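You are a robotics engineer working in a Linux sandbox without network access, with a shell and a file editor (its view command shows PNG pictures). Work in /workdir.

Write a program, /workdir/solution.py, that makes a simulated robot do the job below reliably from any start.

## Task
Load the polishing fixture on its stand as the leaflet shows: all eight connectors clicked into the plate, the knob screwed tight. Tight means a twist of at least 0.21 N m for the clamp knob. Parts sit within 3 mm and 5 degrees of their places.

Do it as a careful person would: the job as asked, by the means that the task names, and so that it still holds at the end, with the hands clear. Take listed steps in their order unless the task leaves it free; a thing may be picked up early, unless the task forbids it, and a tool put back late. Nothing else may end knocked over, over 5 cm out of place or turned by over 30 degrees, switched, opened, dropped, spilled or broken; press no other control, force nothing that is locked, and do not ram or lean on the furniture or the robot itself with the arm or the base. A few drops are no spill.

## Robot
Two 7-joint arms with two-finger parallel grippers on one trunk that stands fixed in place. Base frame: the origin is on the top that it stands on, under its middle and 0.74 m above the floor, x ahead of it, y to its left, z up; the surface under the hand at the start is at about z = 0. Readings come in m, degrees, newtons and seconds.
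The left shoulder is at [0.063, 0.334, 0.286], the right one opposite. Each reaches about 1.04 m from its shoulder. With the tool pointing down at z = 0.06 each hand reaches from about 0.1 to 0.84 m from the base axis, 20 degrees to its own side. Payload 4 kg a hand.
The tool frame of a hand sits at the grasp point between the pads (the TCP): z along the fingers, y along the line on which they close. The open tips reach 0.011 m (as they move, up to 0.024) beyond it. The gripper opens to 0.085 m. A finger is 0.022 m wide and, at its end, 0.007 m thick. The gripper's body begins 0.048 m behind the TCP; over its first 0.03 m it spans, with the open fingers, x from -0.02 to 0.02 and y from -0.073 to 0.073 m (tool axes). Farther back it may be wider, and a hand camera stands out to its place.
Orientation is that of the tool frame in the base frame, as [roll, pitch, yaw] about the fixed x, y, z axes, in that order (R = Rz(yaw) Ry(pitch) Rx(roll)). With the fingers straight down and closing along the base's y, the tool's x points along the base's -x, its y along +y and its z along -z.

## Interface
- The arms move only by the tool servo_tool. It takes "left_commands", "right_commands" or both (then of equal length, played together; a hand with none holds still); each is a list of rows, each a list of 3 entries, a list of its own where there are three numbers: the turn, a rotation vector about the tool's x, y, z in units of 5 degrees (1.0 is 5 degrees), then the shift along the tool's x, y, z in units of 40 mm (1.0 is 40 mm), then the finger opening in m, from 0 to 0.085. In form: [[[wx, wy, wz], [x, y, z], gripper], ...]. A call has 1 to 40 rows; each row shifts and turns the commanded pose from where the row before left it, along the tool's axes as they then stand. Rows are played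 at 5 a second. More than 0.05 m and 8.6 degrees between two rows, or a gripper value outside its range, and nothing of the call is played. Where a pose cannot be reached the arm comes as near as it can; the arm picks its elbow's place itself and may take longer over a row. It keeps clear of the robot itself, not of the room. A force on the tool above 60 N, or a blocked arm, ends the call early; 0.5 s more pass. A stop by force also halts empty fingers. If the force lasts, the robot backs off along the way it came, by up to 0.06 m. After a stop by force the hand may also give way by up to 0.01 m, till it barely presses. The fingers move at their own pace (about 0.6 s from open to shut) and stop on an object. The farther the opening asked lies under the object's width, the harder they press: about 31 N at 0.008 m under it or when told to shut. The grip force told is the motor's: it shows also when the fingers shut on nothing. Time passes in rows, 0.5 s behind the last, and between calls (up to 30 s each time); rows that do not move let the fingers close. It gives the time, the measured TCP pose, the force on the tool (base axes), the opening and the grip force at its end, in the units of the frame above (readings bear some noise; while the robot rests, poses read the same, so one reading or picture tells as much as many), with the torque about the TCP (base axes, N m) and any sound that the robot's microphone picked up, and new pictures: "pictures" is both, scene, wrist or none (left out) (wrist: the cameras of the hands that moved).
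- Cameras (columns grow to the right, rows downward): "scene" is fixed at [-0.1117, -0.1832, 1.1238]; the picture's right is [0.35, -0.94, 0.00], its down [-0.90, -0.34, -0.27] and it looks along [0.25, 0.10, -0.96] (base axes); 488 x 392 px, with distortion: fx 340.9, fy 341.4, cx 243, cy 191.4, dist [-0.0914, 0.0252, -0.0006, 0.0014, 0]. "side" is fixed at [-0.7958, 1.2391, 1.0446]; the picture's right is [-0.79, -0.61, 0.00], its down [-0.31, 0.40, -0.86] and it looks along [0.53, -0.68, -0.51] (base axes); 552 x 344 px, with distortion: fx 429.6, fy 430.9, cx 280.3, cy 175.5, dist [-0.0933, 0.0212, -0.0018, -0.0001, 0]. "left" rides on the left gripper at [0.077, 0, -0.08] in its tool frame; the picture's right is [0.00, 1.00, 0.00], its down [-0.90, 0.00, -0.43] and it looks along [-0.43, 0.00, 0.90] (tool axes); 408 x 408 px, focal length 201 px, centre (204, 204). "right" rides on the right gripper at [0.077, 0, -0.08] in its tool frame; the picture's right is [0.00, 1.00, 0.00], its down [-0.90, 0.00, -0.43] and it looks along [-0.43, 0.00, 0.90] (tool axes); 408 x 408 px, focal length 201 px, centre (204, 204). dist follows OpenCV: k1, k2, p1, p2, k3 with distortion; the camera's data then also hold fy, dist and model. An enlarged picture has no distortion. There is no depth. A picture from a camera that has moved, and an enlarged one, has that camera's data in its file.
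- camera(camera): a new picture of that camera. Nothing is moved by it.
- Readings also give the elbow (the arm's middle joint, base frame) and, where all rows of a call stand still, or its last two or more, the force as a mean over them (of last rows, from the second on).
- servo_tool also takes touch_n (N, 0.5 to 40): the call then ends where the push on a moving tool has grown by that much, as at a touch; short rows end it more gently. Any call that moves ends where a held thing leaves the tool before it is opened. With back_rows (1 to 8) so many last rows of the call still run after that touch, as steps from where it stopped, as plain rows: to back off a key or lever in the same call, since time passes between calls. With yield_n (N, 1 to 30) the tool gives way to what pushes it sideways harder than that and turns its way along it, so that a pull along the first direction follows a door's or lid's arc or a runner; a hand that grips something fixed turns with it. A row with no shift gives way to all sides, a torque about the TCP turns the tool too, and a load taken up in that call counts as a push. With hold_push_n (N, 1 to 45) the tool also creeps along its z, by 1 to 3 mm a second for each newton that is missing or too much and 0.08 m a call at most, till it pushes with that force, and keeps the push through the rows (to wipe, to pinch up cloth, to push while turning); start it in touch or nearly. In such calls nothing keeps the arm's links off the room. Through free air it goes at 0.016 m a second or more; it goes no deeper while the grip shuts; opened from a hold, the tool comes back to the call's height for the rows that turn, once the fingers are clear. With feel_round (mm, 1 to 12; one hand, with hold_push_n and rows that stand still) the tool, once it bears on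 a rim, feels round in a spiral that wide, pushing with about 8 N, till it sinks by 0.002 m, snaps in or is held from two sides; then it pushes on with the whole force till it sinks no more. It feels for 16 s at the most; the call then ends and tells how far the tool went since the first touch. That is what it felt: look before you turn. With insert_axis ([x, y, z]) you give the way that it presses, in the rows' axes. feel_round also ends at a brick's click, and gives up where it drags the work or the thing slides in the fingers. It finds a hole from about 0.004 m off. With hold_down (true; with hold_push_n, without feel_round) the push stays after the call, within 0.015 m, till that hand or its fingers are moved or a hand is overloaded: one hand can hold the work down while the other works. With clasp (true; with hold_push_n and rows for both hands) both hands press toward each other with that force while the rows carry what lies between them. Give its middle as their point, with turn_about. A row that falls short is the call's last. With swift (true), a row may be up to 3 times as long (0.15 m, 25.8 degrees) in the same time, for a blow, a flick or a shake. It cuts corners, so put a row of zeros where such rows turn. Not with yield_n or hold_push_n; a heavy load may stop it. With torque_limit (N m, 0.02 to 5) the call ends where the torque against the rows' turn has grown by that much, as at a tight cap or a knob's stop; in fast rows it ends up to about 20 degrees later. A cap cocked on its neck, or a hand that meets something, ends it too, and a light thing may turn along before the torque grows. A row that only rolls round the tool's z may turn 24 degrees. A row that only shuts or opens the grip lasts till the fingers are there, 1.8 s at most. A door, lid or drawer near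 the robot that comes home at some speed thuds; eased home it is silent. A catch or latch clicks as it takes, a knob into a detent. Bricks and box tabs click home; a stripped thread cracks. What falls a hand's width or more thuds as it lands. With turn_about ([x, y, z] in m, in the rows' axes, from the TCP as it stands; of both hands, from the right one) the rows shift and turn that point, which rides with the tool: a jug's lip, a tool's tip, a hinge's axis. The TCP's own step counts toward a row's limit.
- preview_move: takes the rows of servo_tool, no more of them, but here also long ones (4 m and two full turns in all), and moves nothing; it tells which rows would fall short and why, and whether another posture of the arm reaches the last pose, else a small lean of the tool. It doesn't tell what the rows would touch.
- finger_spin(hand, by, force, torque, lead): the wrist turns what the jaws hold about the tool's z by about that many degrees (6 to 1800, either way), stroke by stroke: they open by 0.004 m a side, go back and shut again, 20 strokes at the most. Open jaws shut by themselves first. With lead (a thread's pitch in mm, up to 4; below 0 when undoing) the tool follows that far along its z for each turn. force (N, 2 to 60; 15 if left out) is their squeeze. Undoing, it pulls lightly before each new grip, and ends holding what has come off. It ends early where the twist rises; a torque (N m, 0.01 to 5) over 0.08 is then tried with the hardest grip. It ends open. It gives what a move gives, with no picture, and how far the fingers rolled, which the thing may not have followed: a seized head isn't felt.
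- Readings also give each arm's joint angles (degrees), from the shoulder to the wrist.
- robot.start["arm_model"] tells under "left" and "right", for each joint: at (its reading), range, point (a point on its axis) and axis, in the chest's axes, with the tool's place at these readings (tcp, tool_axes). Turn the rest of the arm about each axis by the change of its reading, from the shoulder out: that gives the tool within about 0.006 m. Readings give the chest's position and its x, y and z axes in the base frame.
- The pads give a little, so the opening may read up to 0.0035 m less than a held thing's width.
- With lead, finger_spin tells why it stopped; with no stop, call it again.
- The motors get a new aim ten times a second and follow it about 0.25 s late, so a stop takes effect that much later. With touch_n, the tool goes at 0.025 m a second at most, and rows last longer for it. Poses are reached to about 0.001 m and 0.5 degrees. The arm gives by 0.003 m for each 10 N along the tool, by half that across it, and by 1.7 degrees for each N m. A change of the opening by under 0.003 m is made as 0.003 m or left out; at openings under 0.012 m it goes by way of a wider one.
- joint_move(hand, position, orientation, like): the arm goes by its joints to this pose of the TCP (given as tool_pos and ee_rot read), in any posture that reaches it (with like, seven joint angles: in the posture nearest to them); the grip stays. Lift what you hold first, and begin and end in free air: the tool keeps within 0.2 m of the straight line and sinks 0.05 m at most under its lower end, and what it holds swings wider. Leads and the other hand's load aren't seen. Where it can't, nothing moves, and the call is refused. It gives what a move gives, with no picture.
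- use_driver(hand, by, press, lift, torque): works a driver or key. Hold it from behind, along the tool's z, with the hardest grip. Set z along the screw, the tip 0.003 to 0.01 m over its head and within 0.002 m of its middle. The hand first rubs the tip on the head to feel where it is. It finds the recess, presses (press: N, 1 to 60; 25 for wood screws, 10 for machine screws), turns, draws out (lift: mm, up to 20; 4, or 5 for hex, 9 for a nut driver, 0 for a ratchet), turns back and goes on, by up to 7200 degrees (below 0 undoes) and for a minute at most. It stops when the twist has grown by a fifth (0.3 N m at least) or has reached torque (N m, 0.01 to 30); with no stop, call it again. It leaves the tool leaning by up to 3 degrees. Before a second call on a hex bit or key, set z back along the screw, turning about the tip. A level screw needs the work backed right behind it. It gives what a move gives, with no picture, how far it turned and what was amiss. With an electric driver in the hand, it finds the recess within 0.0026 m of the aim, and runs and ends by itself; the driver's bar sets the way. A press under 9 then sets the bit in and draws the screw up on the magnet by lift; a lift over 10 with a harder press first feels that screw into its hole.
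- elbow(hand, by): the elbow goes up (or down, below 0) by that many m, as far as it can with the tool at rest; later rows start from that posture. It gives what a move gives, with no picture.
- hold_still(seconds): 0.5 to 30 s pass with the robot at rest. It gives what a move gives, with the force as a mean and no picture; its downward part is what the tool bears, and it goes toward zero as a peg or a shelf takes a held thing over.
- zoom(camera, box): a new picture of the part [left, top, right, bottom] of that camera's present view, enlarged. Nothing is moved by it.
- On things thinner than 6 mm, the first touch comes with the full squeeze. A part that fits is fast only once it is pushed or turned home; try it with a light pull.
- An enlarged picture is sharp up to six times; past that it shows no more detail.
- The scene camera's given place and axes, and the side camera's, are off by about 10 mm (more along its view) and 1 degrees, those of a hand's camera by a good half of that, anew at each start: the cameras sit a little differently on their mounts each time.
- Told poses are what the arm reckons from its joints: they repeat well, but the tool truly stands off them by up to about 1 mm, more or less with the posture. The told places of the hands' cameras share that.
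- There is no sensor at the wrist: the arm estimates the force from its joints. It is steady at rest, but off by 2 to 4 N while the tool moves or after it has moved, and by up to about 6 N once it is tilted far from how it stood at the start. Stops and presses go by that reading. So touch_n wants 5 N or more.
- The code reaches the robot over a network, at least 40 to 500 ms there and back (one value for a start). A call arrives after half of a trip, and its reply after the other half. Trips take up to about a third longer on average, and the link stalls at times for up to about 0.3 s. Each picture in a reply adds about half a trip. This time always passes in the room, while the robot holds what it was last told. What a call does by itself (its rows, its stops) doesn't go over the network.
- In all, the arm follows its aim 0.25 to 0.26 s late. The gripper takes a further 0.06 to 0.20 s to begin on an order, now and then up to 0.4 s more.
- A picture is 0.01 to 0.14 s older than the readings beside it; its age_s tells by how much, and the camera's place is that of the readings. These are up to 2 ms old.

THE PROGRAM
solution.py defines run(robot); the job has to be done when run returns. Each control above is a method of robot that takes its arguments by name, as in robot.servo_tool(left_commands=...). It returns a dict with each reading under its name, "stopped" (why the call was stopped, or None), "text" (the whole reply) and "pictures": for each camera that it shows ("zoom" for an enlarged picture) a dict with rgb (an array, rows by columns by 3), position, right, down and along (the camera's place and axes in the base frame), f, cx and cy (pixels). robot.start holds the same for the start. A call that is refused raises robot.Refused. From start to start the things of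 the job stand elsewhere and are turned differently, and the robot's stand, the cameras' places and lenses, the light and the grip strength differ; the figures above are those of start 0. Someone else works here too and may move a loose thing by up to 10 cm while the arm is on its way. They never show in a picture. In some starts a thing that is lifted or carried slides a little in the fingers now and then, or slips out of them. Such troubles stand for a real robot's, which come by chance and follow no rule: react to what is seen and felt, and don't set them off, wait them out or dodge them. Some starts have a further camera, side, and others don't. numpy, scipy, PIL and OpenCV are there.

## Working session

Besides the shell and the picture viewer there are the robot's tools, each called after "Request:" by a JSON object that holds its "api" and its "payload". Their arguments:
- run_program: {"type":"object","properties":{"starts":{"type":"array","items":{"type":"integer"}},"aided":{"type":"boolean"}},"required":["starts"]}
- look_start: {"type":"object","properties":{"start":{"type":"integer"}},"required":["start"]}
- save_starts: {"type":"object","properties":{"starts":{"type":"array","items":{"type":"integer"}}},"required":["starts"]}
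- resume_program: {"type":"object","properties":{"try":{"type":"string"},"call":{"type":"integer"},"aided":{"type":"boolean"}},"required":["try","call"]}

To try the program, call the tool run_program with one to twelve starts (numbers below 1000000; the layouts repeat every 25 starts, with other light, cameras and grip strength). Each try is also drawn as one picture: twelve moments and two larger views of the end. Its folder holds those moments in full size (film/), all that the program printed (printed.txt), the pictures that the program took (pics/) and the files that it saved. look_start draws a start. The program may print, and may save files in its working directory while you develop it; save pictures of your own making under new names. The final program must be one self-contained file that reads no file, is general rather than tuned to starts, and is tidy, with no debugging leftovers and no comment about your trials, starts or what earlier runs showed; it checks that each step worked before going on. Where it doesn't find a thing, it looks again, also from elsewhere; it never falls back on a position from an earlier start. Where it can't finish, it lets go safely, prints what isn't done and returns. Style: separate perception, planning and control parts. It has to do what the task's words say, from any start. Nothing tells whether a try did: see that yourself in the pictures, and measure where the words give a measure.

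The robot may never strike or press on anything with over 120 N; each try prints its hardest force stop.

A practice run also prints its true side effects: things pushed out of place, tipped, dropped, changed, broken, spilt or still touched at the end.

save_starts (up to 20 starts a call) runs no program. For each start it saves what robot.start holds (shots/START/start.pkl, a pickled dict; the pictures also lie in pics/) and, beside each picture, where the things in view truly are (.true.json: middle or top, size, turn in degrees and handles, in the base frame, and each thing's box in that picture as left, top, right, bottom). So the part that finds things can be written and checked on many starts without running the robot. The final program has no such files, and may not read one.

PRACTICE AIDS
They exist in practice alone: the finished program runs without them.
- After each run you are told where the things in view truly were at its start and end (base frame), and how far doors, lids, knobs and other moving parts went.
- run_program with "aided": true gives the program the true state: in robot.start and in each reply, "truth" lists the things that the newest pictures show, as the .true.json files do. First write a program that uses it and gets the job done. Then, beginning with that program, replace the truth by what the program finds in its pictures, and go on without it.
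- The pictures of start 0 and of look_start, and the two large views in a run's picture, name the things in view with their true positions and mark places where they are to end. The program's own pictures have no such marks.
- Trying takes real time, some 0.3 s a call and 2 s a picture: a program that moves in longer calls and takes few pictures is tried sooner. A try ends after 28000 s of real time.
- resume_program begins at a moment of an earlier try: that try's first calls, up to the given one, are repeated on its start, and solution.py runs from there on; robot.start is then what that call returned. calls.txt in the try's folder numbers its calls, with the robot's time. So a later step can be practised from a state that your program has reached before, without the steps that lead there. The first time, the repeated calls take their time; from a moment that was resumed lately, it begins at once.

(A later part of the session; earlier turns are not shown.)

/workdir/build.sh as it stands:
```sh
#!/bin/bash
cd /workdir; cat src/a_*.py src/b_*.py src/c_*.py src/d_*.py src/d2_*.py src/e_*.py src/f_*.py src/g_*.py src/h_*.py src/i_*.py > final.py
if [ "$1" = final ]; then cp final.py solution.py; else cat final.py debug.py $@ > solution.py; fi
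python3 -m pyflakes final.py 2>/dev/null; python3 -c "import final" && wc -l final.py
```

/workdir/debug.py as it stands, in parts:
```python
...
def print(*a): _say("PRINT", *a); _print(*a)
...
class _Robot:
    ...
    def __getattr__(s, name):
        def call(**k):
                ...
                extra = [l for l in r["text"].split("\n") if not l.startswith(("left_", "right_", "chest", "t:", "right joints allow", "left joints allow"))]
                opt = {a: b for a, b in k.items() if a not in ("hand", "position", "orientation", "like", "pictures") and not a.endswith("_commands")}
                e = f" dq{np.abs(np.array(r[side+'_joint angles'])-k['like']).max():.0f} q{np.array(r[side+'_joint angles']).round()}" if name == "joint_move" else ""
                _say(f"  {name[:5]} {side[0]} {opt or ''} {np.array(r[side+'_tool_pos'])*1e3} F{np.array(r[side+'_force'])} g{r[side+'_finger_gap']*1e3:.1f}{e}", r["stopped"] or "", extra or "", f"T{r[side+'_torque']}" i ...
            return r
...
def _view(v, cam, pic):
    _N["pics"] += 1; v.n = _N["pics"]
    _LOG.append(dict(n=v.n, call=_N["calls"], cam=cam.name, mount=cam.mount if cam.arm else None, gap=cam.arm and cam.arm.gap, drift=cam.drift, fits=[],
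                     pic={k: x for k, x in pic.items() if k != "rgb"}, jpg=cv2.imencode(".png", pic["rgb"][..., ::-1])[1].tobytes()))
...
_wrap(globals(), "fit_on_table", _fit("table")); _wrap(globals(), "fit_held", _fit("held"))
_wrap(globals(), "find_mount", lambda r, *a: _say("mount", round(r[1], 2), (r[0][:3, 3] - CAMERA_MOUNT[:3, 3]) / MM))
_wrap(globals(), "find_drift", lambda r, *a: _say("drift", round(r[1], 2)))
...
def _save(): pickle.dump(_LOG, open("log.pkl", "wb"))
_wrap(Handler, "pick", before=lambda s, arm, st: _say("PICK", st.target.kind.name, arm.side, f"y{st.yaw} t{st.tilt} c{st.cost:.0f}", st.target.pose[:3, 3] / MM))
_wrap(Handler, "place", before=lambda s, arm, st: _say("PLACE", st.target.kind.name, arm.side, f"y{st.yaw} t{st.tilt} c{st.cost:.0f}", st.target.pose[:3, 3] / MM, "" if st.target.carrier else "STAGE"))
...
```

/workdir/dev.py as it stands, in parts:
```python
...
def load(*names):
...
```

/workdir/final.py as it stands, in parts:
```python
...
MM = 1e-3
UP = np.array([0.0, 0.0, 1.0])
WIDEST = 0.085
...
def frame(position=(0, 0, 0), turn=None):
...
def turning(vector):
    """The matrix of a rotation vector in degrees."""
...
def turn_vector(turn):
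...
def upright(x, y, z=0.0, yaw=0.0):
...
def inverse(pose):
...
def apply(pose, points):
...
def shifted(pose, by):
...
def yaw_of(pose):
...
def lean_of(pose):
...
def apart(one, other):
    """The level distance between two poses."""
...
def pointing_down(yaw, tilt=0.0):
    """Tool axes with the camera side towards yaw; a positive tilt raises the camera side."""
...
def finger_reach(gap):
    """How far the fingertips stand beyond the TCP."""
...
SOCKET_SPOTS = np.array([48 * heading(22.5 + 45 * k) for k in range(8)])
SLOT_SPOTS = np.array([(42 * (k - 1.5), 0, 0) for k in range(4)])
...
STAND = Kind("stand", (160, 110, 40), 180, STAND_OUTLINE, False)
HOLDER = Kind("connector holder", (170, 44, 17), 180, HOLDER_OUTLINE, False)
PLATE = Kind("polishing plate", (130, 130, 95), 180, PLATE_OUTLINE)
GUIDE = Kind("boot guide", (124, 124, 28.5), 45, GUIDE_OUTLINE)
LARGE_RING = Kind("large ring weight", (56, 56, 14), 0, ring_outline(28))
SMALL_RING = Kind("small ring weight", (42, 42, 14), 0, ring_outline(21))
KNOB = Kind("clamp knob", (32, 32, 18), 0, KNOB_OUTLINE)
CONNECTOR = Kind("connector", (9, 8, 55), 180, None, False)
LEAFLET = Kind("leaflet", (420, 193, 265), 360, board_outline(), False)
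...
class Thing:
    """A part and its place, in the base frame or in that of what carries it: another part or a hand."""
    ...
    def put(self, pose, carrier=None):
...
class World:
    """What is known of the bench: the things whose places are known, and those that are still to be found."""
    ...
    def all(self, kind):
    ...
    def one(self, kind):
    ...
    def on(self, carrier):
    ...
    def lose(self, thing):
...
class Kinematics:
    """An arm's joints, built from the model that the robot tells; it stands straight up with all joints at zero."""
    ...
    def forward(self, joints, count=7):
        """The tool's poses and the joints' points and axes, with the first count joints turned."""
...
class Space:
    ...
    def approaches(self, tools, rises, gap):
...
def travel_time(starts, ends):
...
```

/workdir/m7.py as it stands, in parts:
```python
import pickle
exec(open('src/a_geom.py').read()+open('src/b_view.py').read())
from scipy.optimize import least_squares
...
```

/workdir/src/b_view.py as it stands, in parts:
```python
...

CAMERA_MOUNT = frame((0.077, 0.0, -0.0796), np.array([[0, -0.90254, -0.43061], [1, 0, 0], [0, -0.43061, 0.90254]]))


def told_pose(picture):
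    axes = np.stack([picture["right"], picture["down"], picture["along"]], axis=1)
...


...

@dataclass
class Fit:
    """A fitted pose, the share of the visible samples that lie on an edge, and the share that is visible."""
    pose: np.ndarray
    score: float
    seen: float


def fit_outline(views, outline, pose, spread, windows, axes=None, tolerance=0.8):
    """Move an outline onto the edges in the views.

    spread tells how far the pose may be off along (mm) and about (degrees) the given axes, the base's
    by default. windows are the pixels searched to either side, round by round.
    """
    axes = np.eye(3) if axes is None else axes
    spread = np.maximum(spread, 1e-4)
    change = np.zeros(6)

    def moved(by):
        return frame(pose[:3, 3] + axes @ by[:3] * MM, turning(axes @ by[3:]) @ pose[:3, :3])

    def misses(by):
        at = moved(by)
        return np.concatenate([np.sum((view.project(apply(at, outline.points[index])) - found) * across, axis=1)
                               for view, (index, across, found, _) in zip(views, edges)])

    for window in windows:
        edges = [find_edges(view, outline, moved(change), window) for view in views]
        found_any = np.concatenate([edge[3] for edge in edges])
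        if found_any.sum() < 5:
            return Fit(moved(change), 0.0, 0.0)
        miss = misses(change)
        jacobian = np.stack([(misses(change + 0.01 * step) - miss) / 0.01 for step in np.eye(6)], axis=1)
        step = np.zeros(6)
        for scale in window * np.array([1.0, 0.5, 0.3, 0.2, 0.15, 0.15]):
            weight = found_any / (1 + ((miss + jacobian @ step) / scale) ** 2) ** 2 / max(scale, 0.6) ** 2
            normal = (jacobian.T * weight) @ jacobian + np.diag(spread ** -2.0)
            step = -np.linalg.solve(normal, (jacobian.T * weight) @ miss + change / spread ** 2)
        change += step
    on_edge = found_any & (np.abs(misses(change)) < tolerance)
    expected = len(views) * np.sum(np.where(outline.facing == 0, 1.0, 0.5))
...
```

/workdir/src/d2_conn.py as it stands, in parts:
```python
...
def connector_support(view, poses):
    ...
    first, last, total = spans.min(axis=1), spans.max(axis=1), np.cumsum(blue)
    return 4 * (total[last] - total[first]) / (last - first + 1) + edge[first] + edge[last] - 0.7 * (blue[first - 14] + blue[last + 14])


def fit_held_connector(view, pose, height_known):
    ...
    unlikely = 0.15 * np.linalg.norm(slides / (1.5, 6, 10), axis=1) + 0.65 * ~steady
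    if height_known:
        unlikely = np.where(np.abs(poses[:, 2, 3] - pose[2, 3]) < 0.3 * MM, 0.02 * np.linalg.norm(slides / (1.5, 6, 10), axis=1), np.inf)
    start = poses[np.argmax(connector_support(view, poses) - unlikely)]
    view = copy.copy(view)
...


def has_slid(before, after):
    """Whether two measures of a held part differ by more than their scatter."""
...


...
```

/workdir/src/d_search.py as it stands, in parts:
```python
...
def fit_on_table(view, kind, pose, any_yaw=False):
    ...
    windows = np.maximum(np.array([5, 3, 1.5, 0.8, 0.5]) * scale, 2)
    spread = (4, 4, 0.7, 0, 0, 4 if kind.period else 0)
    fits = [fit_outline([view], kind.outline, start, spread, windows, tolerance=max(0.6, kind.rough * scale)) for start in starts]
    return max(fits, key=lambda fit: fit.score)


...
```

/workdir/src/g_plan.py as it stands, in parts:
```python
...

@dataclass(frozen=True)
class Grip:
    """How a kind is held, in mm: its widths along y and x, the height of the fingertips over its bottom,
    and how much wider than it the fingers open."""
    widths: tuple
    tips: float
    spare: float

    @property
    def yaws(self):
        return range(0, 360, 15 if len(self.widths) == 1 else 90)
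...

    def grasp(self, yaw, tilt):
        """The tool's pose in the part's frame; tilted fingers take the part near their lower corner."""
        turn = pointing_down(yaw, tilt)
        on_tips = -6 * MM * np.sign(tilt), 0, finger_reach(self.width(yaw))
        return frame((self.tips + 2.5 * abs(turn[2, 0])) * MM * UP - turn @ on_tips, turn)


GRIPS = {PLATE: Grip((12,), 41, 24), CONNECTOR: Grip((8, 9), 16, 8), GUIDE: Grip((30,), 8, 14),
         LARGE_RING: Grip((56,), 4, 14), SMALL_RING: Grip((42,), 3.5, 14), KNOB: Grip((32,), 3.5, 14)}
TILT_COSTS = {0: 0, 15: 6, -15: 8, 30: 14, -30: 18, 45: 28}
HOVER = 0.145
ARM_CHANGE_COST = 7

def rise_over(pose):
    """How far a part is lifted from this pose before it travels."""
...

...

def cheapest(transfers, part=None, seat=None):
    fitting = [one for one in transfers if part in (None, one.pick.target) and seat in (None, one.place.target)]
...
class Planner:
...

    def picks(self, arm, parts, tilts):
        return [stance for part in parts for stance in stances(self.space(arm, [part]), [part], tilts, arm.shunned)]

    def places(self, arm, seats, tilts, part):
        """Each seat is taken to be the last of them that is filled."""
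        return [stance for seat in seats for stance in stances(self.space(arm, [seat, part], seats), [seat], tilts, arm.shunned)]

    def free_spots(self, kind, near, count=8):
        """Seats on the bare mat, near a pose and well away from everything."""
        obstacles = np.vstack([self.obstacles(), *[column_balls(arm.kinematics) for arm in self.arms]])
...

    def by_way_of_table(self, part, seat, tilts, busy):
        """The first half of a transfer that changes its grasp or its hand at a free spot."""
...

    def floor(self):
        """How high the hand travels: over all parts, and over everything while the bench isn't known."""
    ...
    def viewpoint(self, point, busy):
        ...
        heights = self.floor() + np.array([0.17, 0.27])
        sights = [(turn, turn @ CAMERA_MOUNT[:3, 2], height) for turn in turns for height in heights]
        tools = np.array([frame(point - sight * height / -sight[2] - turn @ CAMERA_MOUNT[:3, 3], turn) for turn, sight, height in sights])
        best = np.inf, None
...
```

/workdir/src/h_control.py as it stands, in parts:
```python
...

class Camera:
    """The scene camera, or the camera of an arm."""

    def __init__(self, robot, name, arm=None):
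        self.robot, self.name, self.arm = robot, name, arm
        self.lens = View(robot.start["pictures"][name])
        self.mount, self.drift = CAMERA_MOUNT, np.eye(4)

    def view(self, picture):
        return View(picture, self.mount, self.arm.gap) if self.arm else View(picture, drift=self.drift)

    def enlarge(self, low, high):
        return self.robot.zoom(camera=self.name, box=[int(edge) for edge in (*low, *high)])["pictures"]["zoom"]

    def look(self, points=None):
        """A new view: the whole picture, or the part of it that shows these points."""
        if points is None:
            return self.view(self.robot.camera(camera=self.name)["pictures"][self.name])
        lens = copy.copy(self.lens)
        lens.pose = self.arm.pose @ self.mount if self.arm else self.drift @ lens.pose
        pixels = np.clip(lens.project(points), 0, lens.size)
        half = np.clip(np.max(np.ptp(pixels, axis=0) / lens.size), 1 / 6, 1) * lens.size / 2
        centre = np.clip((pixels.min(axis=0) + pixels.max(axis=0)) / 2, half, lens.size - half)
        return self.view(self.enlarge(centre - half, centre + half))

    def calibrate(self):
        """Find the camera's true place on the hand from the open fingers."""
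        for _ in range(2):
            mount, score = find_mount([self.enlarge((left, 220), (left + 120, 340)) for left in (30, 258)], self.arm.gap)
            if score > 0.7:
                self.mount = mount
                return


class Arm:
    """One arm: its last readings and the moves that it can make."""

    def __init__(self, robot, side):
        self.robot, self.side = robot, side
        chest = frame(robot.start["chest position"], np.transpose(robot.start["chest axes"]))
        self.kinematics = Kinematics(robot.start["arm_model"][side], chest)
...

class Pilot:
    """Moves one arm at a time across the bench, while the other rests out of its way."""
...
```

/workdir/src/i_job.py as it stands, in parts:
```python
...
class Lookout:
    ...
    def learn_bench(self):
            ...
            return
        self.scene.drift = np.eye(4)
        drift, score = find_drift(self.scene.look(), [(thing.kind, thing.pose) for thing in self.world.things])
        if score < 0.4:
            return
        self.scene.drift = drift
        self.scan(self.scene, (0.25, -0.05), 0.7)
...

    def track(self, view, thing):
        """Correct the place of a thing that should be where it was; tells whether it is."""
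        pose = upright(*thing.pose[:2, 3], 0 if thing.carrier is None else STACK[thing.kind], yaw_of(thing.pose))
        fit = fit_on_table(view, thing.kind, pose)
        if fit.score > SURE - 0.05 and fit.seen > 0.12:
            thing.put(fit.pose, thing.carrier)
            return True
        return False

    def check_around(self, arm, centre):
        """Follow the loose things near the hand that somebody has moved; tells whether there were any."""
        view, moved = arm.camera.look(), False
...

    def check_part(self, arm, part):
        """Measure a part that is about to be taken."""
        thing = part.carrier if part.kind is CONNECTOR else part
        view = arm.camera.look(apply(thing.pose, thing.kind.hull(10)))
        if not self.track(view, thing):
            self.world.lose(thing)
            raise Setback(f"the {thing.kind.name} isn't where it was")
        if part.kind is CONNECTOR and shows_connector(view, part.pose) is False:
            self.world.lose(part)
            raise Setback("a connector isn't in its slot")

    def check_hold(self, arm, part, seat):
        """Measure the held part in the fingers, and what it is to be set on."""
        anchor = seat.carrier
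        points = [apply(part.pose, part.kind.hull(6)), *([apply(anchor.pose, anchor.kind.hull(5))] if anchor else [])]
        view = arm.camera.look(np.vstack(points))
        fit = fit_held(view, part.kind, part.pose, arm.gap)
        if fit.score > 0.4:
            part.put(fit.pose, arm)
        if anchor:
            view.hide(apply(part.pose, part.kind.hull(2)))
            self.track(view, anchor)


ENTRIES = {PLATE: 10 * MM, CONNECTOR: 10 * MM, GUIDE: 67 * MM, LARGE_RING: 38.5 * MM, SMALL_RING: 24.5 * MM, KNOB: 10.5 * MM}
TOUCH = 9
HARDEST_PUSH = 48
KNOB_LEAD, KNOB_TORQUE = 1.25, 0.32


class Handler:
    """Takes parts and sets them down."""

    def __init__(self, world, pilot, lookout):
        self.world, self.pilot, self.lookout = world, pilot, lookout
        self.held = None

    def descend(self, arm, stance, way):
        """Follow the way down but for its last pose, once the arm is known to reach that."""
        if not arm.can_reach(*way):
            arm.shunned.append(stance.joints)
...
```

```bash
cd /workdir && cat > ed.py <<'EOF'
def sub(path, old, new, count=1):
    path='/workdir/'+path; s=open(path).read(); assert old in s, (path, old[:70]); open(path,'w').write(s.replace(old,new,count))
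def between(path, start, end, new):
    path='/workdir/'+path; s=open(path).read(); i=s.index(start); j=s.index(end,i) if end else len(s); open(path,'w').write(s[:i]+new+s[j:])
EOF
python3 - <<'EOF'
from ed import *
sub('src/d2_conn.py','- 0.7 * (blue[first - 14]','- 0.4 * (blue[first - 14]')
sub('src/d2_conn.py','''    if height_known:
        unlikely = np.where(np.abs(poses[:, 2, 3] - pose[2, 3]) < 0.3 * MM, 0.02 * np.linalg.norm(slides / (1.5, 6, 10), axis=1), np.inf)
''','''    if height_known:
        unlikely = np.where(np.all(np.abs(slides) <= (3, 0, 6), axis=1), 0.02 * np.linalg.norm(slides / (1, 1, 2), axis=1), np.inf)
''')
sub('src/d2_conn.py','''def has_slid(''','''def at_height(eye, pose, height):
    """The pose moved along the line of sight, which leaves it looking the same, until it has this height."""
    sight = pose[:3, 3] - eye
    return shifted(pose, sight * (height - pose[2, 3]) / sight[2])


def has_slid(''')

# ---- planner
between('src/g_plan.py','    def grasp(self, yaw, tilt):','GRIPS =','''    def grasp(self, yaw, tilt):
        """Tilted fingers take the part near their lower corner."""
        turn = pointing_down(yaw, tilt)
        on_tips = -6 * MM * np.sign(tilt), 0, finger_reach(self.width(yaw))
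        return Grasp(yaw, tilt, frame((self.tips + 2.5 * abs(turn[2, 0])) * MM * UP - turn @ on_tips, turn))

    def grasps(self, tilts):
        return [self.grasp(yaw, tilt) for yaw in self.yaws for tilt in tilts]


''')
sub('src/g_plan.py','''@dataclass(frozen=True)
class Grip:''','''@dataclass(frozen=True)
class Grasp:
    """The tool's pose in the frame of a part, and the yaw and tilt by which it goes."""
    yaw: int
    tilt: int
    pose: np.ndarray


@dataclass(frozen=True)
class Grip:''')
between('src/g_plan.py','@dataclass\nclass Stance','def cheapest','''@dataclass
class Stance:
    """A way to come down on a part or a seat: the grasp, the joint angles above it and the cost."""
    target: Thing
    grasp: Grasp
    joints: np.ndarray
    cost: float


@dataclass
class Transfer:
    arm: object
    pick: Stance
    place: Stance
    cost: float


def stances(space, targets, grasps, shunned):
    keys = list(itertools.product(targets, grasps))
    tools = np.array([target.pose @ grasp.pose for target, grasp in keys])
    costs, joints = space.approaches(tools, np.array([rise_over(target.pose) for target, _ in keys]), GRIPS[targets[0].kind].opening())
    for posture in shunned:
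        costs[np.abs(joints - posture).max(axis=2) < 20] = np.inf
    return [Stance(*keys[row], joints[row, column], costs[row, column])
            for row in range(len(keys)) for column in np.argsort(costs[row])[:5] if np.isfinite(costs[row, column])]


def pair_up(arm, picks, places, extra):
    """The cheapest transfer for each pair of part and seat that one grasp can join."""
    def table(group):
        return [np.array(column) for column in zip(*[(id(s.target), s.grasp.yaw, s.grasp.tilt, s.joints, s.cost) for s in group])]

    if not picks or not places:
        return []
    (parts, yaws, tilts, above, costs), (seats, seat_yaws, seat_tilts, above_seat, seat_costs) = table(picks), table(places)
    costs = costs + travel_time(arm.joints, above) + [TILT_COSTS[tilt] + extra for tilt in tilts]
    period = picks[0].target.kind.period or 1
    rows, columns = np.nonzero((tilts[:, None] == seat_tilts) & ((yaws[:, None] - seat_yaws) % period == 0))
    totals = costs[rows] + seat_costs[columns] + travel_time(above[rows], above_seat[columns])
    order = np.argsort(totals)
    firsts = np.unique(np.column_stack([parts[rows], seats[columns]])[order], axis=0, return_index=True)[1]
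    return [Transfer(arm, picks[rows[k]], places[columns[k]], totals[k]) for k in order[firsts]]


''')
between('src/g_plan.py','    def picks(self','    def free_spots','''    def picks(self, arm, parts, tilts):
        grasps = GRIPS[parts[0].kind].grasps(tilts)
        return [stance for part in parts for stance in stances(self.space(arm, [part]), [part], grasps, arm.shunned)]

    def places(self, arm, seats, grasps, part):
        """Each seat is taken to be the last of them that is filled."""
        return [stance for seat in seats for stance in stances(self.space(arm, [seat, part], seats), [seat], grasps, arm.shunned)]

''')
between('src/g_plan.py','    def by_way_of_table','    def floor','''    def by_way_of_table(self, part, seat, busy):
        """The first half of a transfer that changes its grasp or its hand at a free spot."""
        spots, grip, there, onward = self.free_spots(part.kind, seat.pose), GRIPS[part.kind], [], []
        for arm in self.arms if spots else ():
            at_spots = stances(self.space(arm, [part]), spots, grip.grasps(TILT_COSTS), arm.shunned)
            there += pair_up(arm, self.picks(arm, [part], TILT_COSTS), at_spots, ARM_CHANGE_COST * (arm is not busy))
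            onward += pair_up(arm, at_spots, self.places(arm, [seat], grip.grasps(seating_tilts(part.kind)), part), 0)
        halves = [(cheapest(there, seat=spot), cheapest(onward, part=spot)) for spot in spots]
        return cheapest([replace(one, cost=one.cost + other.cost) for one, other in halves if one and other])

    def next_transfer(self, parts, seats, busy):
        """Match the parts to the seats, and give the cheapest transfer that brings one of them on."""
        tilts = seating_tilts(parts[0].kind)
        grasps = GRIPS[parts[0].kind].grasps(tilts)
        direct = [transfer for arm in self.arms for transfer in pair_up(
            arm, self.picks(arm, parts, tilts), self.places(arm, seats, grasps, parts[0]), ARM_CHANGE_COST * (arm is not busy))]
        best = [[cheapest(direct, part, seat) for seat in seats] for part in parts]
        costs = np.array([[one.cost if one else REGRASP_COST for one in row] for row in best])
        for row, column in sorted(zip(*linear_sum_assignment(costs)), key=lambda pair: costs[pair]):
            transfer = best[row][column] or self.by_way_of_table(parts[row], seats[column], busy)
            if transfer:
                return transfer
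        return cheapest(direct)

    def onward(self, arm, part, seats):
        """The cheapest stance that sets down a part as it is held now: in one of the seats, or else on a free spot."""
        grasps = [Grasp(yaw, 0, upright(0, 0, 0, yaw) @ inverse(part.place)) for yaw in range(0, 360, part.kind.period or 15)]
        found = self.places(arm, seats, grasps, part) if is_seatable(part) else []
        spots = [] if found else self.free_spots(part.kind, upright(*part.pose[:2, 3]))
        found = stances(self.space(arm), spots, grasps, arm.shunned) if spots else found
        return min(found, key=lambda stance: stance.cost + travel_time(arm.joints, stance.joints), default=None)

''')
sub('src/g_plan.py','''def rise_over(''','''def seating_tilts(kind):
    """The knob is spun about the tool's axis, so it has to be held straight."""
    return [0] if kind is KNOB else TILT_COSTS


def is_seatable(held):
    return held.kind is not KNOB or (lean_of(held.place) > 177 and np.hypot(*held.place[:2, 3]) < 2 * MM)


def rise_over(''')

# ---- control
between('src/h_control.py','class Camera','class Pilot','''class Camera:
    """The scene camera, or the camera of an arm. Its mount is its pose in the base frame or in the tool's."""

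    def __init__(self, robot, name, arm=None):
        self.robot, self.name, self.arm = robot, name, arm
        self.told = told_pose(robot.start["pictures"][name])
        self.mount = inverse(arm.pose) @ self.told if arm else self.told
        self.lens = View(robot.start["pictures"][name], self.told)

    @property
    def pose(self):
        return self.arm.pose @ self.mount if self.arm else self.mount

    def view(self, picture):
        return View(picture, self.pose, *((self.arm.pose, self.arm.gap) if self.arm else ()))

    def enlarge(self, low, high):
        return self.view(self.robot.zoom(camera=self.name, box=[int(edge) for edge in (*low, *high)])["pictures"]["zoom"])

    def look(self, points=None):
        """A new view: the whole picture, or the part of it that shows these points."""
        if points is None:
            return self.view(self.robot.camera(camera=self.name)["pictures"][self.name])
        self.lens.pose, size = self.pose, self.lens.size
        pixels = np.clip(self.lens.project(points), 0, size)
        half = np.clip(np.max(np.ptp(pixels, axis=0) / size), 1 / 6, 1) * size / 2
        centre = np.clip((pixels.min(axis=0) + pixels.max(axis=0)) / 2, half, size - half)
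        return self.enlarge(centre - half, centre + half)

    def calibrate(self):
        """Find the camera's true place on the hand from the open fingers."""
        for _ in range(2):
            mount, score = find_mount([self.enlarge((left, 220), (left + 120, 340)) for left in (30, 258)])
            if score > 0.7:
                self.mount = mount
                return


class Arm:
    """One arm: its last readings, the pose that it aims at, and the moves that it can make.

    Rows count from the aim, not from the measured pose, which strays a little and gives under a load.
    """

    def __init__(self, robot, side):
        self.robot, self.side = robot, side
        chest = frame(robot.start["chest position"], np.transpose(robot.start["chest axes"]))
        self.kinematics = Kinematics(robot.start["arm_model"][side], chest)
        self.shunned, self.opening = [], WIDEST
        self.note(robot.start)
        self.camera = Camera(robot, side, self)

    def note(self, reply, aim=None):
        turn = Rotation.from_euler("xyz", reply[f"{self.side}_ee_rot"], degrees=True).as_matrix()
        self.pose = frame(reply[f"{self.side}_tool_pos"], turn)
        self.joints, self.gap = np.array(reply[f"{self.side}_joint angles"], float), reply[f"{self.side}_finger_gap"]
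        self.force, self.torque = np.array(reply[f"{self.side}_force"]), np.array(reply[f"{self.side}_torque"])
        self.stopped, self.text = reply.get("stopped"), reply.get("text", "")
        self.heard = " ".join(line for line in self.text.splitlines() if line.startswith("heard"))
        give = (3 + 0.6 * np.linalg.norm(self.force)) * MM
        self.aim = aim if aim is not None and not self.stopped and np.linalg.norm(aim[:3, 3] - self.pose[:3, 3]) < give else self.pose

    def rows(self, targets, step):
        """The rows that lead straight through the targets, each with the pose at which it ends."""
        rows, start = [], self.aim
        for target in targets:
            turn, shift = turn_vector(start[:3, :3].T @ target[:3, :3]), target[:3, 3] - start[:3, 3]
            count = int(max(np.linalg.norm(shift) / step, np.linalg.norm(turn) / 6)) + 1
            poses = [frame(start[:3, 3] + shift * share, start[:3, :3] @ turning(turn * share)) for share in np.linspace(0, 1, count + 1)]
            rows += [([(turn / count / 5).tolist(), (shift @ before[:3, :3] / count / 0.04).tolist(), float(self.opening)], after)
                     for before, after in zip(poses, poses[1:])]
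            start = target
        return rows

    def play(self, rows, **options):
        for first in range(0, len(rows), 40):
            commands, ends = zip(*rows[first:first + 40])
            try:
                self.note(self.robot.servo_tool(**{f"{self.side}_commands": list(commands)}, pictures="none", **options), ends[-1])
            except self.robot.Refused as refusal:
                raise Setback(f"a move was refused: {refusal}") from refusal
            if self.stopped:
                break

    def move(self, *targets, step=0.02, **options):
        self.play(self.rows(targets, step), **options)

    def sink(self, depth, force, step=0.004):
        """Go straight down until this force is felt."""
        start = self.aim
        self.move(shifted(start, -depth * UP), step=step, touch_n=force)
        if self.stopped and apart(start, self.pose) < 2 * MM:
            self.aim = shifted(start, (self.pose[2, 3] - start[2, 3]) * UP)

    def set_fingers(self, opening):
        self.opening = opening
        self.move(self.aim, self.aim)

    def feel_in(self, force):
        """Feel round for the hole under the held part."""
        self.move(self.aim, self.aim, hold_push_n=force, feel_round=4, insert_axis=(-self.pose[2, :3]).tolist())
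        self.aim = self.pose

    def can_reach(self, *targets):
        commands = [row for row, _ in self.rows(targets, 0.03)[:40]]
        return "fall short" not in self.robot.preview_move(**{f"{self.side}_commands": commands})["text"]

    def jump(self, joints):
        """Go straight to these joint angles."""
        pose = self.kinematics.forward(joints[None])[0][0]
        orientation = Rotation.from_matrix(pose[:3, :3]).as_euler("xyz", degrees=True)
        try:
            self.note(self.robot.joint_move(hand=self.side, position=pose[:3, 3].tolist(), orientation=orientation.tolist(), like=joints.tolist()), pose)
        except self.robot.Refused as refusal:
            raise Setback(f"a joint move was refused: {refusal}") from refusal
        self.aim = shifted(self.aim, (self.pose[:3, 3] - self.aim[:3, 3]) / 2)
        if self.stopped or np.abs(self.joints - joints).max() > 25:
            raise Setback(f"the {self.side} arm didn't arrive: {self.stopped}")

    def spin(self, by, **options):
        self.note(self.robot.finger_spin(hand=self.side, by=by, **options))
        self.opening = self.gap


''')
between('src/b_view.py','CAMERA_MOUNT =','def told_pose','''SIGHT_LINE = frame((0.077, 0.0, -0.08), turning((0, -25.5, 0)))


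''')
sub('src/g_plan.py','turn @ CAMERA_MOUNT[:3, 2]','turn @ SIGHT_LINE[:3, 2]'); sub('src/g_plan.py','turn @ CAMERA_MOUNT[:3, 3]','turn @ SIGHT_LINE[:3, 3]')
sub('lv.py',"KINDS=","CAMERA_MOUNT = frame((0.077, 0.0, -0.0796), np.array([[0, -0.90254, -0.43061], [1, 0, 0], [0, -0.43061, 0.90254]]))\nKINDS=")
EOF
```

```text
(no output)
```

```bash
cd /workdir && python3 - <<'EOF'
from ed import *
sub('src/h_control.py','''[([(turn / count / 5).tolist(), (shift @ before[:3, :3] / count / 0.04).tolist(), float(self.opening)], after)
                     for before, after in zip(poses, poses[1:])]''','''[([*np.round([turn / 5 / count, shift @ before[:3, :3] / 0.04 / count], 6).tolist(), float(self.opening)], after)
                     for before, after in zip(poses, poses[1:])]''')
between('src/g_plan.py','def is_seatable','def rise_over','''def is_seatable(held):
    """Whether a part that may have slid is still held well enough to be pushed or screwed home."""
    if held.kind is CONNECTOR:
        tips = apply(inverse(held.place), [(side * 6 * MM, 0, finger_reach(8 * MM)) for side in (-1, 1)])
        return 12 * MM < tips[:, 2].min() < 23.5 * MM and np.hypot(*tips[:, :2].mean(axis=0)) < 8 * MM
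    return held.kind is not KNOB or (lean_of(held.place) > 177 and np.hypot(*held.place[:2, 3]) < 2 * MM)


''')
sub('src/i_job.py','''        self.scene.drift = np.eye(4)
''','''        self.scene.mount = self.scene.told
''')
sub('src/i_job.py','self.scene.drift = drift','self.scene.mount = drift @ self.scene.told')
between('src/i_job.py','    def track(self','    def check_around','''    def track(self, view, thing):
        """Correct the place of a thing that should be where it was; tells whether it is, or None if it is hidden."""
        pose = upright(*thing.pose[:2, 3], 0 if thing.carrier is None else STACK[thing.kind], yaw_of(thing.pose))
        fit = fit_on_table(view, thing.kind, pose)
        if fit.seen < 0.12 and not view.shows(view.project(apply(pose, thing.kind.hull()))).all():
            return None
        if fit.score > SURE - 0.05:
            thing.put(fit.pose, thing.carrier)
        return fit.score > SURE - 0.05

''')
between('src/i_job.py','    def check_part',None,'''    def check_part(self, arm, part):
        """Measure a part that is about to be taken."""
        thing = part.carrier if part.kind is CONNECTOR and part.carrier else part
        if not self.track(arm.camera.look(apply(thing.pose, thing.kind.hull(10))), thing):
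            self.world.lose(thing)
            raise Setback(f"the {thing.kind.name} isn't where it was")

    def check_hold(self, arm, part, seat, height_known=False):
        """Measure the held part in the fingers, and what it is to be set on; tells whether the part has slid."""
        anchor = seat.carrier
        points = [apply(part.pose, part.kind.hull(12)), *([apply(anchor.pose, anchor.kind.hull(5))] if anchor else [])]
        view = arm.camera.look(np.vstack(points))
        fit = fit_held(view, part.kind, part.pose, height_known)
        slid = has_slid(part.pose, fit.pose)
        if fit.score > 0.35:
            part.put(fit.pose, arm)
        view.hide(apply(part.pose, part.kind.hull(2)))
        if anchor and self.track(view, anchor) is False and part.kind is CONNECTOR:
            raise Setback(f"the {anchor.kind.name} isn't in its place")
        return slid


ENTRIES = {PLATE: 10 * MM, CONNECTOR: 10 * MM, GUIDE: 67 * MM, LARGE_RING: 38.5 * MM, SMALL_RING: 24.5 * MM, KNOB: 10.5 * MM}
TOUCH = 9
HARDEST_PUSH = 48
KNOB_LEAD, KNOB_TORQUE = 1.25, 0.32


def tool_over(part, seat, height):
    """The tool's pose that holds the part this high over the seat, turned the nearest way that fits."""
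    spin = yaw_of(inverse(seat.pose) @ part.pose)
    spin = part.kind.period * round(spin / part.kind.period) if part.kind.period else spin
    return shifted(seat.pose @ upright(0, 0, 0, spin), height * UP) @ inverse(part.place)


class Handler:
    """Takes parts and sets them down."""

    def __init__(self, world, pilot, lookout):
        self.world, self.pilot, self.lookout = world, pilot, lookout
        self.held, self.height_in_doubt = None, False

    def descend(self, arm, stance, way):
        """Follow the way down but for its last pose, once the arm is known to reach that."""
        if not arm.can_reach(*way):
            arm.shunned.append(stance.joints)
            raise Setback(f"the {arm.side} arm can't come down in this posture")
        arm.move(*way[:-1])

    def lift_clear(self, arm, top):
        """Rise straight up, to the height of this pose."""
        arm.move(shifted(arm.aim, max(top[2, 3] - arm.aim[2, 3], 0) * UP))

    def pick(self, arm, stance):
        part, grip, grasp = stance.target, GRIPS[stance.target.kind], stance.grasp.pose
        self.pilot.travel(arm, stance.joints)
        if self.lookout.check_around(arm, part.pose):
            raise Setback("something was moved")
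        self.lookout.check_part(arm, part)
        near = max(0.07 - part.pose[2, 3], (part.kind.size[2] + 8) * MM) - grip.tips * MM
        arm.opening = grip.opening()
        above = shifted(part.pose @ grasp, rise_over(part.pose) * UP)
        self.descend(arm, stance, [above, shifted(part.pose @ grasp, near * UP), part.pose @ grasp])
        try:
            self.lookout.check_part(arm, part)
            goal = part.pose @ grasp
            arm.move(shifted(goal, near * UP), goal, step=0.005, touch_n=TOUCH)
            if arm.pose[2, 3] > goal[2, 3] + 2.5 * MM:
                arm.shunned.append(stance.joints)
                raise Setback(f"the fingers met something beside the {part.kind.name}")
            arm.set_fingers(0.0)
            if abs(arm.gap - grip.width(stance.grasp.yaw)) > 4 * MM:
                arm.set_fingers(grip.opening())
                raise Setback(f"the fingers didn't close on the {part.kind.name}")
            part.put(part.pose, arm)
            part.place[1, 3] = inverse(grasp)[1, 3]
            self.held, self.height_in_doubt = part, False
        finally:
            self.lift_clear(arm, above)

    def check_grip(self, arm):
        if self.held and arm.gap < 2 * MM:
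            part, self.held = self.held, None
            part.put(part.pose)
            self.world.lose(part)
            arm.set_fingers(GRIPS[part.kind].opening())
            raise Setback(f"the {part.kind.name} slipped out")

    def check_hold(self, arm, seat):
        self.check_grip(arm)
        if self.lookout.check_hold(arm, self.held, seat):
            self.height_in_doubt = True
            raise Setback(f"the {self.held.kind.name} has slid in the fingers")

    def place(self, arm, stance):
        part, seat = self.held, stance.target
        self.check_grip(arm)
        self.pilot.travel(arm, stance.joints)
        self.check_hold(arm, seat)
        entry = ENTRIES[part.kind] if seat.carrier else 0.0
        above = tool_over(part, seat, rise_over(seat.pose))
        self.descend(arm, stance, [above, tool_over(part, seat, entry + 14 * MM), tool_over(part, seat, 0)])
        try:
            self.check_hold(arm, seat)
            if part.kind is CONNECTOR and seat.carrier and self.height_in_doubt:
                self.gauge(arm, seat)
            goal = tool_over(part, seat, 0)
            arm.move(tool_over(part, seat, entry + 7 * MM), step=0.005)
            if seat.carrier is None:
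                self.sink(arm, shifted(goal, -10 * MM * UP), TOUCH)
            elif part.kind is CONNECTOR:
                self.click_in(arm, goal)
            elif part.kind is KNOB:
                self.screw_on(arm, goal)
            else:
                self.lower(arm, goal)
            arm.set_fingers(GRIPS[part.kind].opening())
            part.put(goal @ part.place, seat.carrier)
            self.held = None
        finally:
            self.lift_clear(arm, above)
        self.check_seat(arm, part)

    def sink(self, arm, goal, force):
        """Go straight down until the force is felt or the goal is passed; gives the height left."""
        arm.sink(arm.aim[2, 3] - goal[2, 3] + 5 * MM, force)
        self.check_grip(arm)
        return arm.pose[2, 3] - goal[2, 3]

    def gauge(self, arm, seat):
        """Touch the connector on the rim of its socket, to learn how low it hangs in the fingers."""
        part, hover, rim = self.held, arm.aim, seat.pose[2, 3] + ENTRIES[CONNECTOR]
        arm.move(shifted(tool_over(part, seat, 22 * MM), 4 * MM * hover[:3, 1]), step=0.005)
        self.sink(arm, tool_over(part, seat, 5 * MM), TOUCH - 2)
        if not arm.stopped:
            raise Setback("the connector doesn't touch its socket")
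        part.put(at_height(arm.camera.pose[:3, 3], part.pose, rim), arm)
        self.lift_clear(arm, tool_over(part, seat, 22 * MM))
        self.lookout.check_hold(arm, part, seat, height_known=True)
        self.height_in_doubt = False

    def lower(self, arm, goal):
        if self.sink(arm, goal, TOUCH) > 2.5 * MM:
            arm.feel_in(TOUCH)
            if self.sink(arm, goal, TOUCH + 3) > 2.5 * MM:
                raise Setback(f"the {self.held.kind.name} doesn't go down")

    def click_in(self, arm, goal):
        if self.sink(arm, goal, 12) > 7 * MM and "snap" not in arm.heard:
            arm.feel_in(12)
        if "snap" not in arm.heard and (arm.pose[2, 3] - goal[2, 3] > 7 * MM or apart(arm.pose, goal) > 3 * MM):
            self.height_in_doubt = True
            raise Setback("the connector doesn't find its socket")
        start, step = arm.pose, 5 * MM
        while "snap" not in arm.heard and arm.force[2] < HARDEST_PUSH and arm.pose[2, 3] > goal[2, 3] - 4 * MM and apart(arm.pose, start) < 3 * MM:
            arm.move(shifted(arm.aim, -step * UP), step=0.002)
            step = 2.5 * MM
            if arm.stopped:
                break
        clicked = "snap" in arm.heard
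        self.lift_clear(arm, arm.pose)
        if not clicked:
            self.height_in_doubt = True
            raise Setback("the connector doesn't click")

    def screw_on(self, arm, goal):
        self.sink(arm, goal, 6)
        for _ in range(4):
            arm.spin(1800, force=15, torque=KNOB_TORQUE, lead=KNOB_LEAD)
            if arm.stopped:
                break

    def check_seat(self, arm, part):
        view = arm.camera.look(apply(part.pose, part.kind.hull(10)))
        seen = shows_connector(view, part.pose) if part.kind is CONNECTOR else self.lookout.track(view, part)
        if seen is False:
            print(f"The {part.kind.name} isn't seen in its place.")


@dataclass
class Step:
    """A step of the leaflet: its parts, and the seats that they go into."""
    name: str
    parts: list
    seats: list

    def open_ends(self):
        """The parts and the seats that are still to be joined."""
        pairs = [(part, seat) for part in self.parts for seat in self.seats
                 if part.carrier is seat.carrier and apart(part.pose, seat.pose) < 10 * MM]
        joined = [one for pair in pairs for one in pair]
        return [part for part in self.parts if part not in joined], [seat for seat in self.seats if seat not in joined]


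def leaflet_steps(world):
    stand, plate, guide = world.one(STAND), world.one(PLATE), world.one(GUIDE)
    bench = inverse(bench_frame(stand.pose, world.one(LEAFLET).pose))
    far, near = sorted(world.all(HOLDER), key=lambda holder: -(bench @ holder.pose)[1, 3])

    def sockets(side):
        """The far or the near sockets, as the plate lies now."""
        seats = [Thing(CONNECTOR, frame((spot + 3 * UP) * MM), plate) for spot in SOCKET_SPOTS]
        return [seat for seat in seats if side * (bench @ seat.pose)[1, 3] > 0]

    def on(carrier, kind):
        return [Thing(kind, frame((STACK[kind] - STACK.get(carrier.kind, 0)) * UP), carrier)]

    far_ones, near_ones = world.on(far), world.on(near)
    yield Step("the plate on its stand", [plate], on(stand, PLATE))
    yield Step("the far four connectors", far_ones, sockets(1))
    yield Step("the near four connectors", near_ones, sockets(-1))
    yield Step("the boot guide", [guide], on(plate, GUIDE))
    for kind in (LARGE_RING, SMALL_RING, KNOB):
        yield Step(f"the {kind.name}", [world.one(kind)], on(guide, kind))


class Job:
    def __init__(self, robot):
        self.world, self.arms = World(), [Arm(robot, side) for side in ("left", "right")]
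        self.planner = Planner(self.world, self.arms)
        self.pilot = Pilot(self.planner)
        self.lookout = Lookout(robot, self.world, self.pilot)
        self.handler = Handler(self.world, self.pilot, self.lookout)

    def bring_one(self, parts, seats):
        """Bring one of the parts into one of the seats, or to a free spot on its way there."""
        arm, handler = self.pilot.busy, self.handler
        handler.check_grip(arm)
        if handler.held:
            stance = self.planner.onward(arm, handler.held, seats)
            if not stance:
                raise Setback(f"there is no place for the {handler.held.kind.name}")
            return handler.place(arm, stance)
        if self.world.lost:
            self.lookout.seek(self.world.lost[0].pose)
        if self.world.lost:
            raise Failure(f"the {self.world.lost[0].kind.name} isn't found")
        transfer = self.planner.next_transfer(parts, seats, arm)
        if not transfer:
            raise Setback(f"no grasp brings the {parts[0].kind.name} on")
        handler.pick(transfer.arm, transfer.pick)
        handler.place(transfer.arm, transfer.place)

    def work_through(self, step):
        tries = 0
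        while (ends := step.open_ends())[1]:
            try:
                self.bring_one(*ends)
            except Setback as setback:
                print(f"Setback: {setback}.")
            tries += 1
            if len(step.open_ends()[1]) < len(ends[1]):
                tries = 0
                for arm in self.arms:
                    arm.shunned.clear()
            elif tries > MOST_TRIES:
                raise Failure(f"{step.name} didn't work out")

    def run(self):
        world = self.world
        self.lookout.survey()
        for holder in world.all(HOLDER):
            world.things += [Thing(CONNECTOR, frame((spot + 8 * UP) * MM), holder) for spot in SLOT_SPOTS]
        for step in leaflet_steps(world):
            self.work_through(step)
        self.pilot.rest(self.pilot.busy)


MOST_TRIES = 8


class Failure(Exception):
    """The job can't go on."""


def run(robot):
    try:
        Job(robot).run()
    except (Setback, Failure) as failure:
        print(f"Not done: {failure}.")
''')
# standing connectors on the mat
sub('src/d_search.py','''    fits = [fit_outline([view], kind.outline, start,''','''    outline = kind.outline or connector_outline(view, pose)
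    fits = [fit_outline([view], outline, start,''')
sub('src/d_search.py','spread = (4, 4, 0.7, 0, 0,','spread = (4, 4, 0.7 * (kind.radius > 0.02), 0, 0,')
# debug
s=open('debug.py').read()
s=s.replace('mount=cam.mount if cam.arm else None, gap=cam.arm and cam.arm.gap, drift=cam.drift, fits=[]','pose=v.pose, tool=v.tool, gap=v.gap, fits=[]')
s=s.replace('(r[0][:3, 3] - CAMERA_MOUNT[:3, 3]) / MM','(r[0][:3, 3] - SIGHT_LINE[:3, 3]) / MM').replace('f"y{st.yaw} t{st.tilt} c','f"y{st.grasp.yaw} t{st.grasp.tilt} c')
s=s.replace('''r["stopped"] or "", extra or "",''','''(r["stopped"] or "").split("; the commanded")[0].replace("the force on the tool changed by as much as was asked", "TOUCH").split("hand): ")[-1], [l for l in extra if not l.startswith("stopped in row")] or "",''')
s=s.replace('"hand", "position", "orientation", "like", "pictures")','"hand", "position", "orientation", "like", "pictures", "insert_axis")')
open('debug.py','w').write(s)
EOF
./build.sh && sed -n 1,60p p2.py
```

```text
1816 final.py
from p1 import *
class A:
    def __init__(s,side,k,q): s.side,s.kinematics,s.joints,s.gap,s.shunned=side,k,np.array(q),.085,[]
    @property
    def pose(s): return s.kinematics.forward(s.joints[None])[0][0]
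def sim(s,verbose=True):
    st,W,K=build(s); arms=[A(sd,K[sd],st[sd+'_joint angles']) for sd in K]; P=Planner(W,arms); busy=None; line=''; T=0; t00=time.time()
    S,PL=W.one(STAND),W.one(PLATE); out=[]; n=[0,0,0]
    def go(arm,q,load=None):
        nonlocal T
        t0=time.time(); p=P.path(arm,q,load)
        if p is None:
            pickle.dump((P.space(arm,(),(),P.other(arm).joints).obstacles,arm.side,arm.gap,load and (load[0].name,load[1]),arm.joints,q),open(f'v/nopath{s}.pkl','wb')); arm.joints=q; return 'NOPATH'
        d=sum(travel_time(a,b)+.7 for a,b in zip([arm.joints]+p,p)); T+=d; arm.joints=q
        return f"{len(p)}:{d:.0f}"+(f"({time.time()-t0:.0f}s)" if time.time()-t0>1 else '')
    def move(things,seats,tilts=TILT_COSTS):
        nonlocal busy
        while seats:
            t0=time.time(); t=P.next_transfer(things,seats,list(tilts),busy); dt=time.time()-t0
            if not t: out.append(f"{things[0].kind.name[:5]} NONE"); th=things.pop(); g=seats.pop(); th.put(g.pose,g.carrier); continue
            arm=t.arm; th=t.pick.target; r=''; seat=t.place.target
            if arm is not busy:
                o=P.other(arm); r='park '+go(o,RESTS[0].copy())+' '; busy=arm; n[1]+=1
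            arm.gap=GRIPS[th.kind].opening(); r+=go(arm,t.pick.joints); g=GRIPS[th.kind].grasp(t.pick.yaw,t.pick.tilt); th.place,th.carrier=inverse(g),arm
            r+=' '+go(arm,t.place.joints,(th.kind,th.place)); th.put(seat.pose,seat.carrier); n[2]+=t.pick.tilt!=0
            if seat in seats: seats.remove(seat); things.remove(th)
            else: r+=f' STAGE {seat.pose[:2,3]}'; n[0]+=1
            out.append(f"{th.kind.name[:5]} {arm.side[0]} y{t.pick.yaw} t{t.pick.tilt} c{t.pick.cost:.0f}+{t.place.cost:.0f}={t.cost:.0f} [{dt:.1f}s] {r}")
    move([PL],[Thing(PLATE,upright(0,0,.03),S)])
    B=inverse(bench_frame(S.pose,W.one(LEAFLET).pose)); far=lambda t:-(B@t.pose)[1,3]
    socks=sorted([Thing(CONNECTOR,frame((sp+3*UP)*MM),PL) for sp in SOCKET_SPOTS],key=far)
    for H,gs in zip(sorted(W.all(HOLDER),key=far),(socks[:4],socks[4:])): move(W.on(H),gs)
    for k,z in((GUIDE,28),(LARGE_RING,56.5),(SMALL_RING,70.5),(KNOB,92)): move([W.one(k)],[Thing(k,upright(0,0,z*MM),PL)],(0,) if k is KNOB else TILT_COSTS)
    print('==',s,'travel',round(T),'cpu',round(time.time()-t00),'stage/switch/tilted',n,*['\n  '+o for o in out if verbose or 'NO' in o or 'STAGE' in o or 's)' in o])
if __name__=='__main__':
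    for s in eval(sys.argv[1]): sim(s,len(sys.argv)>2)
```

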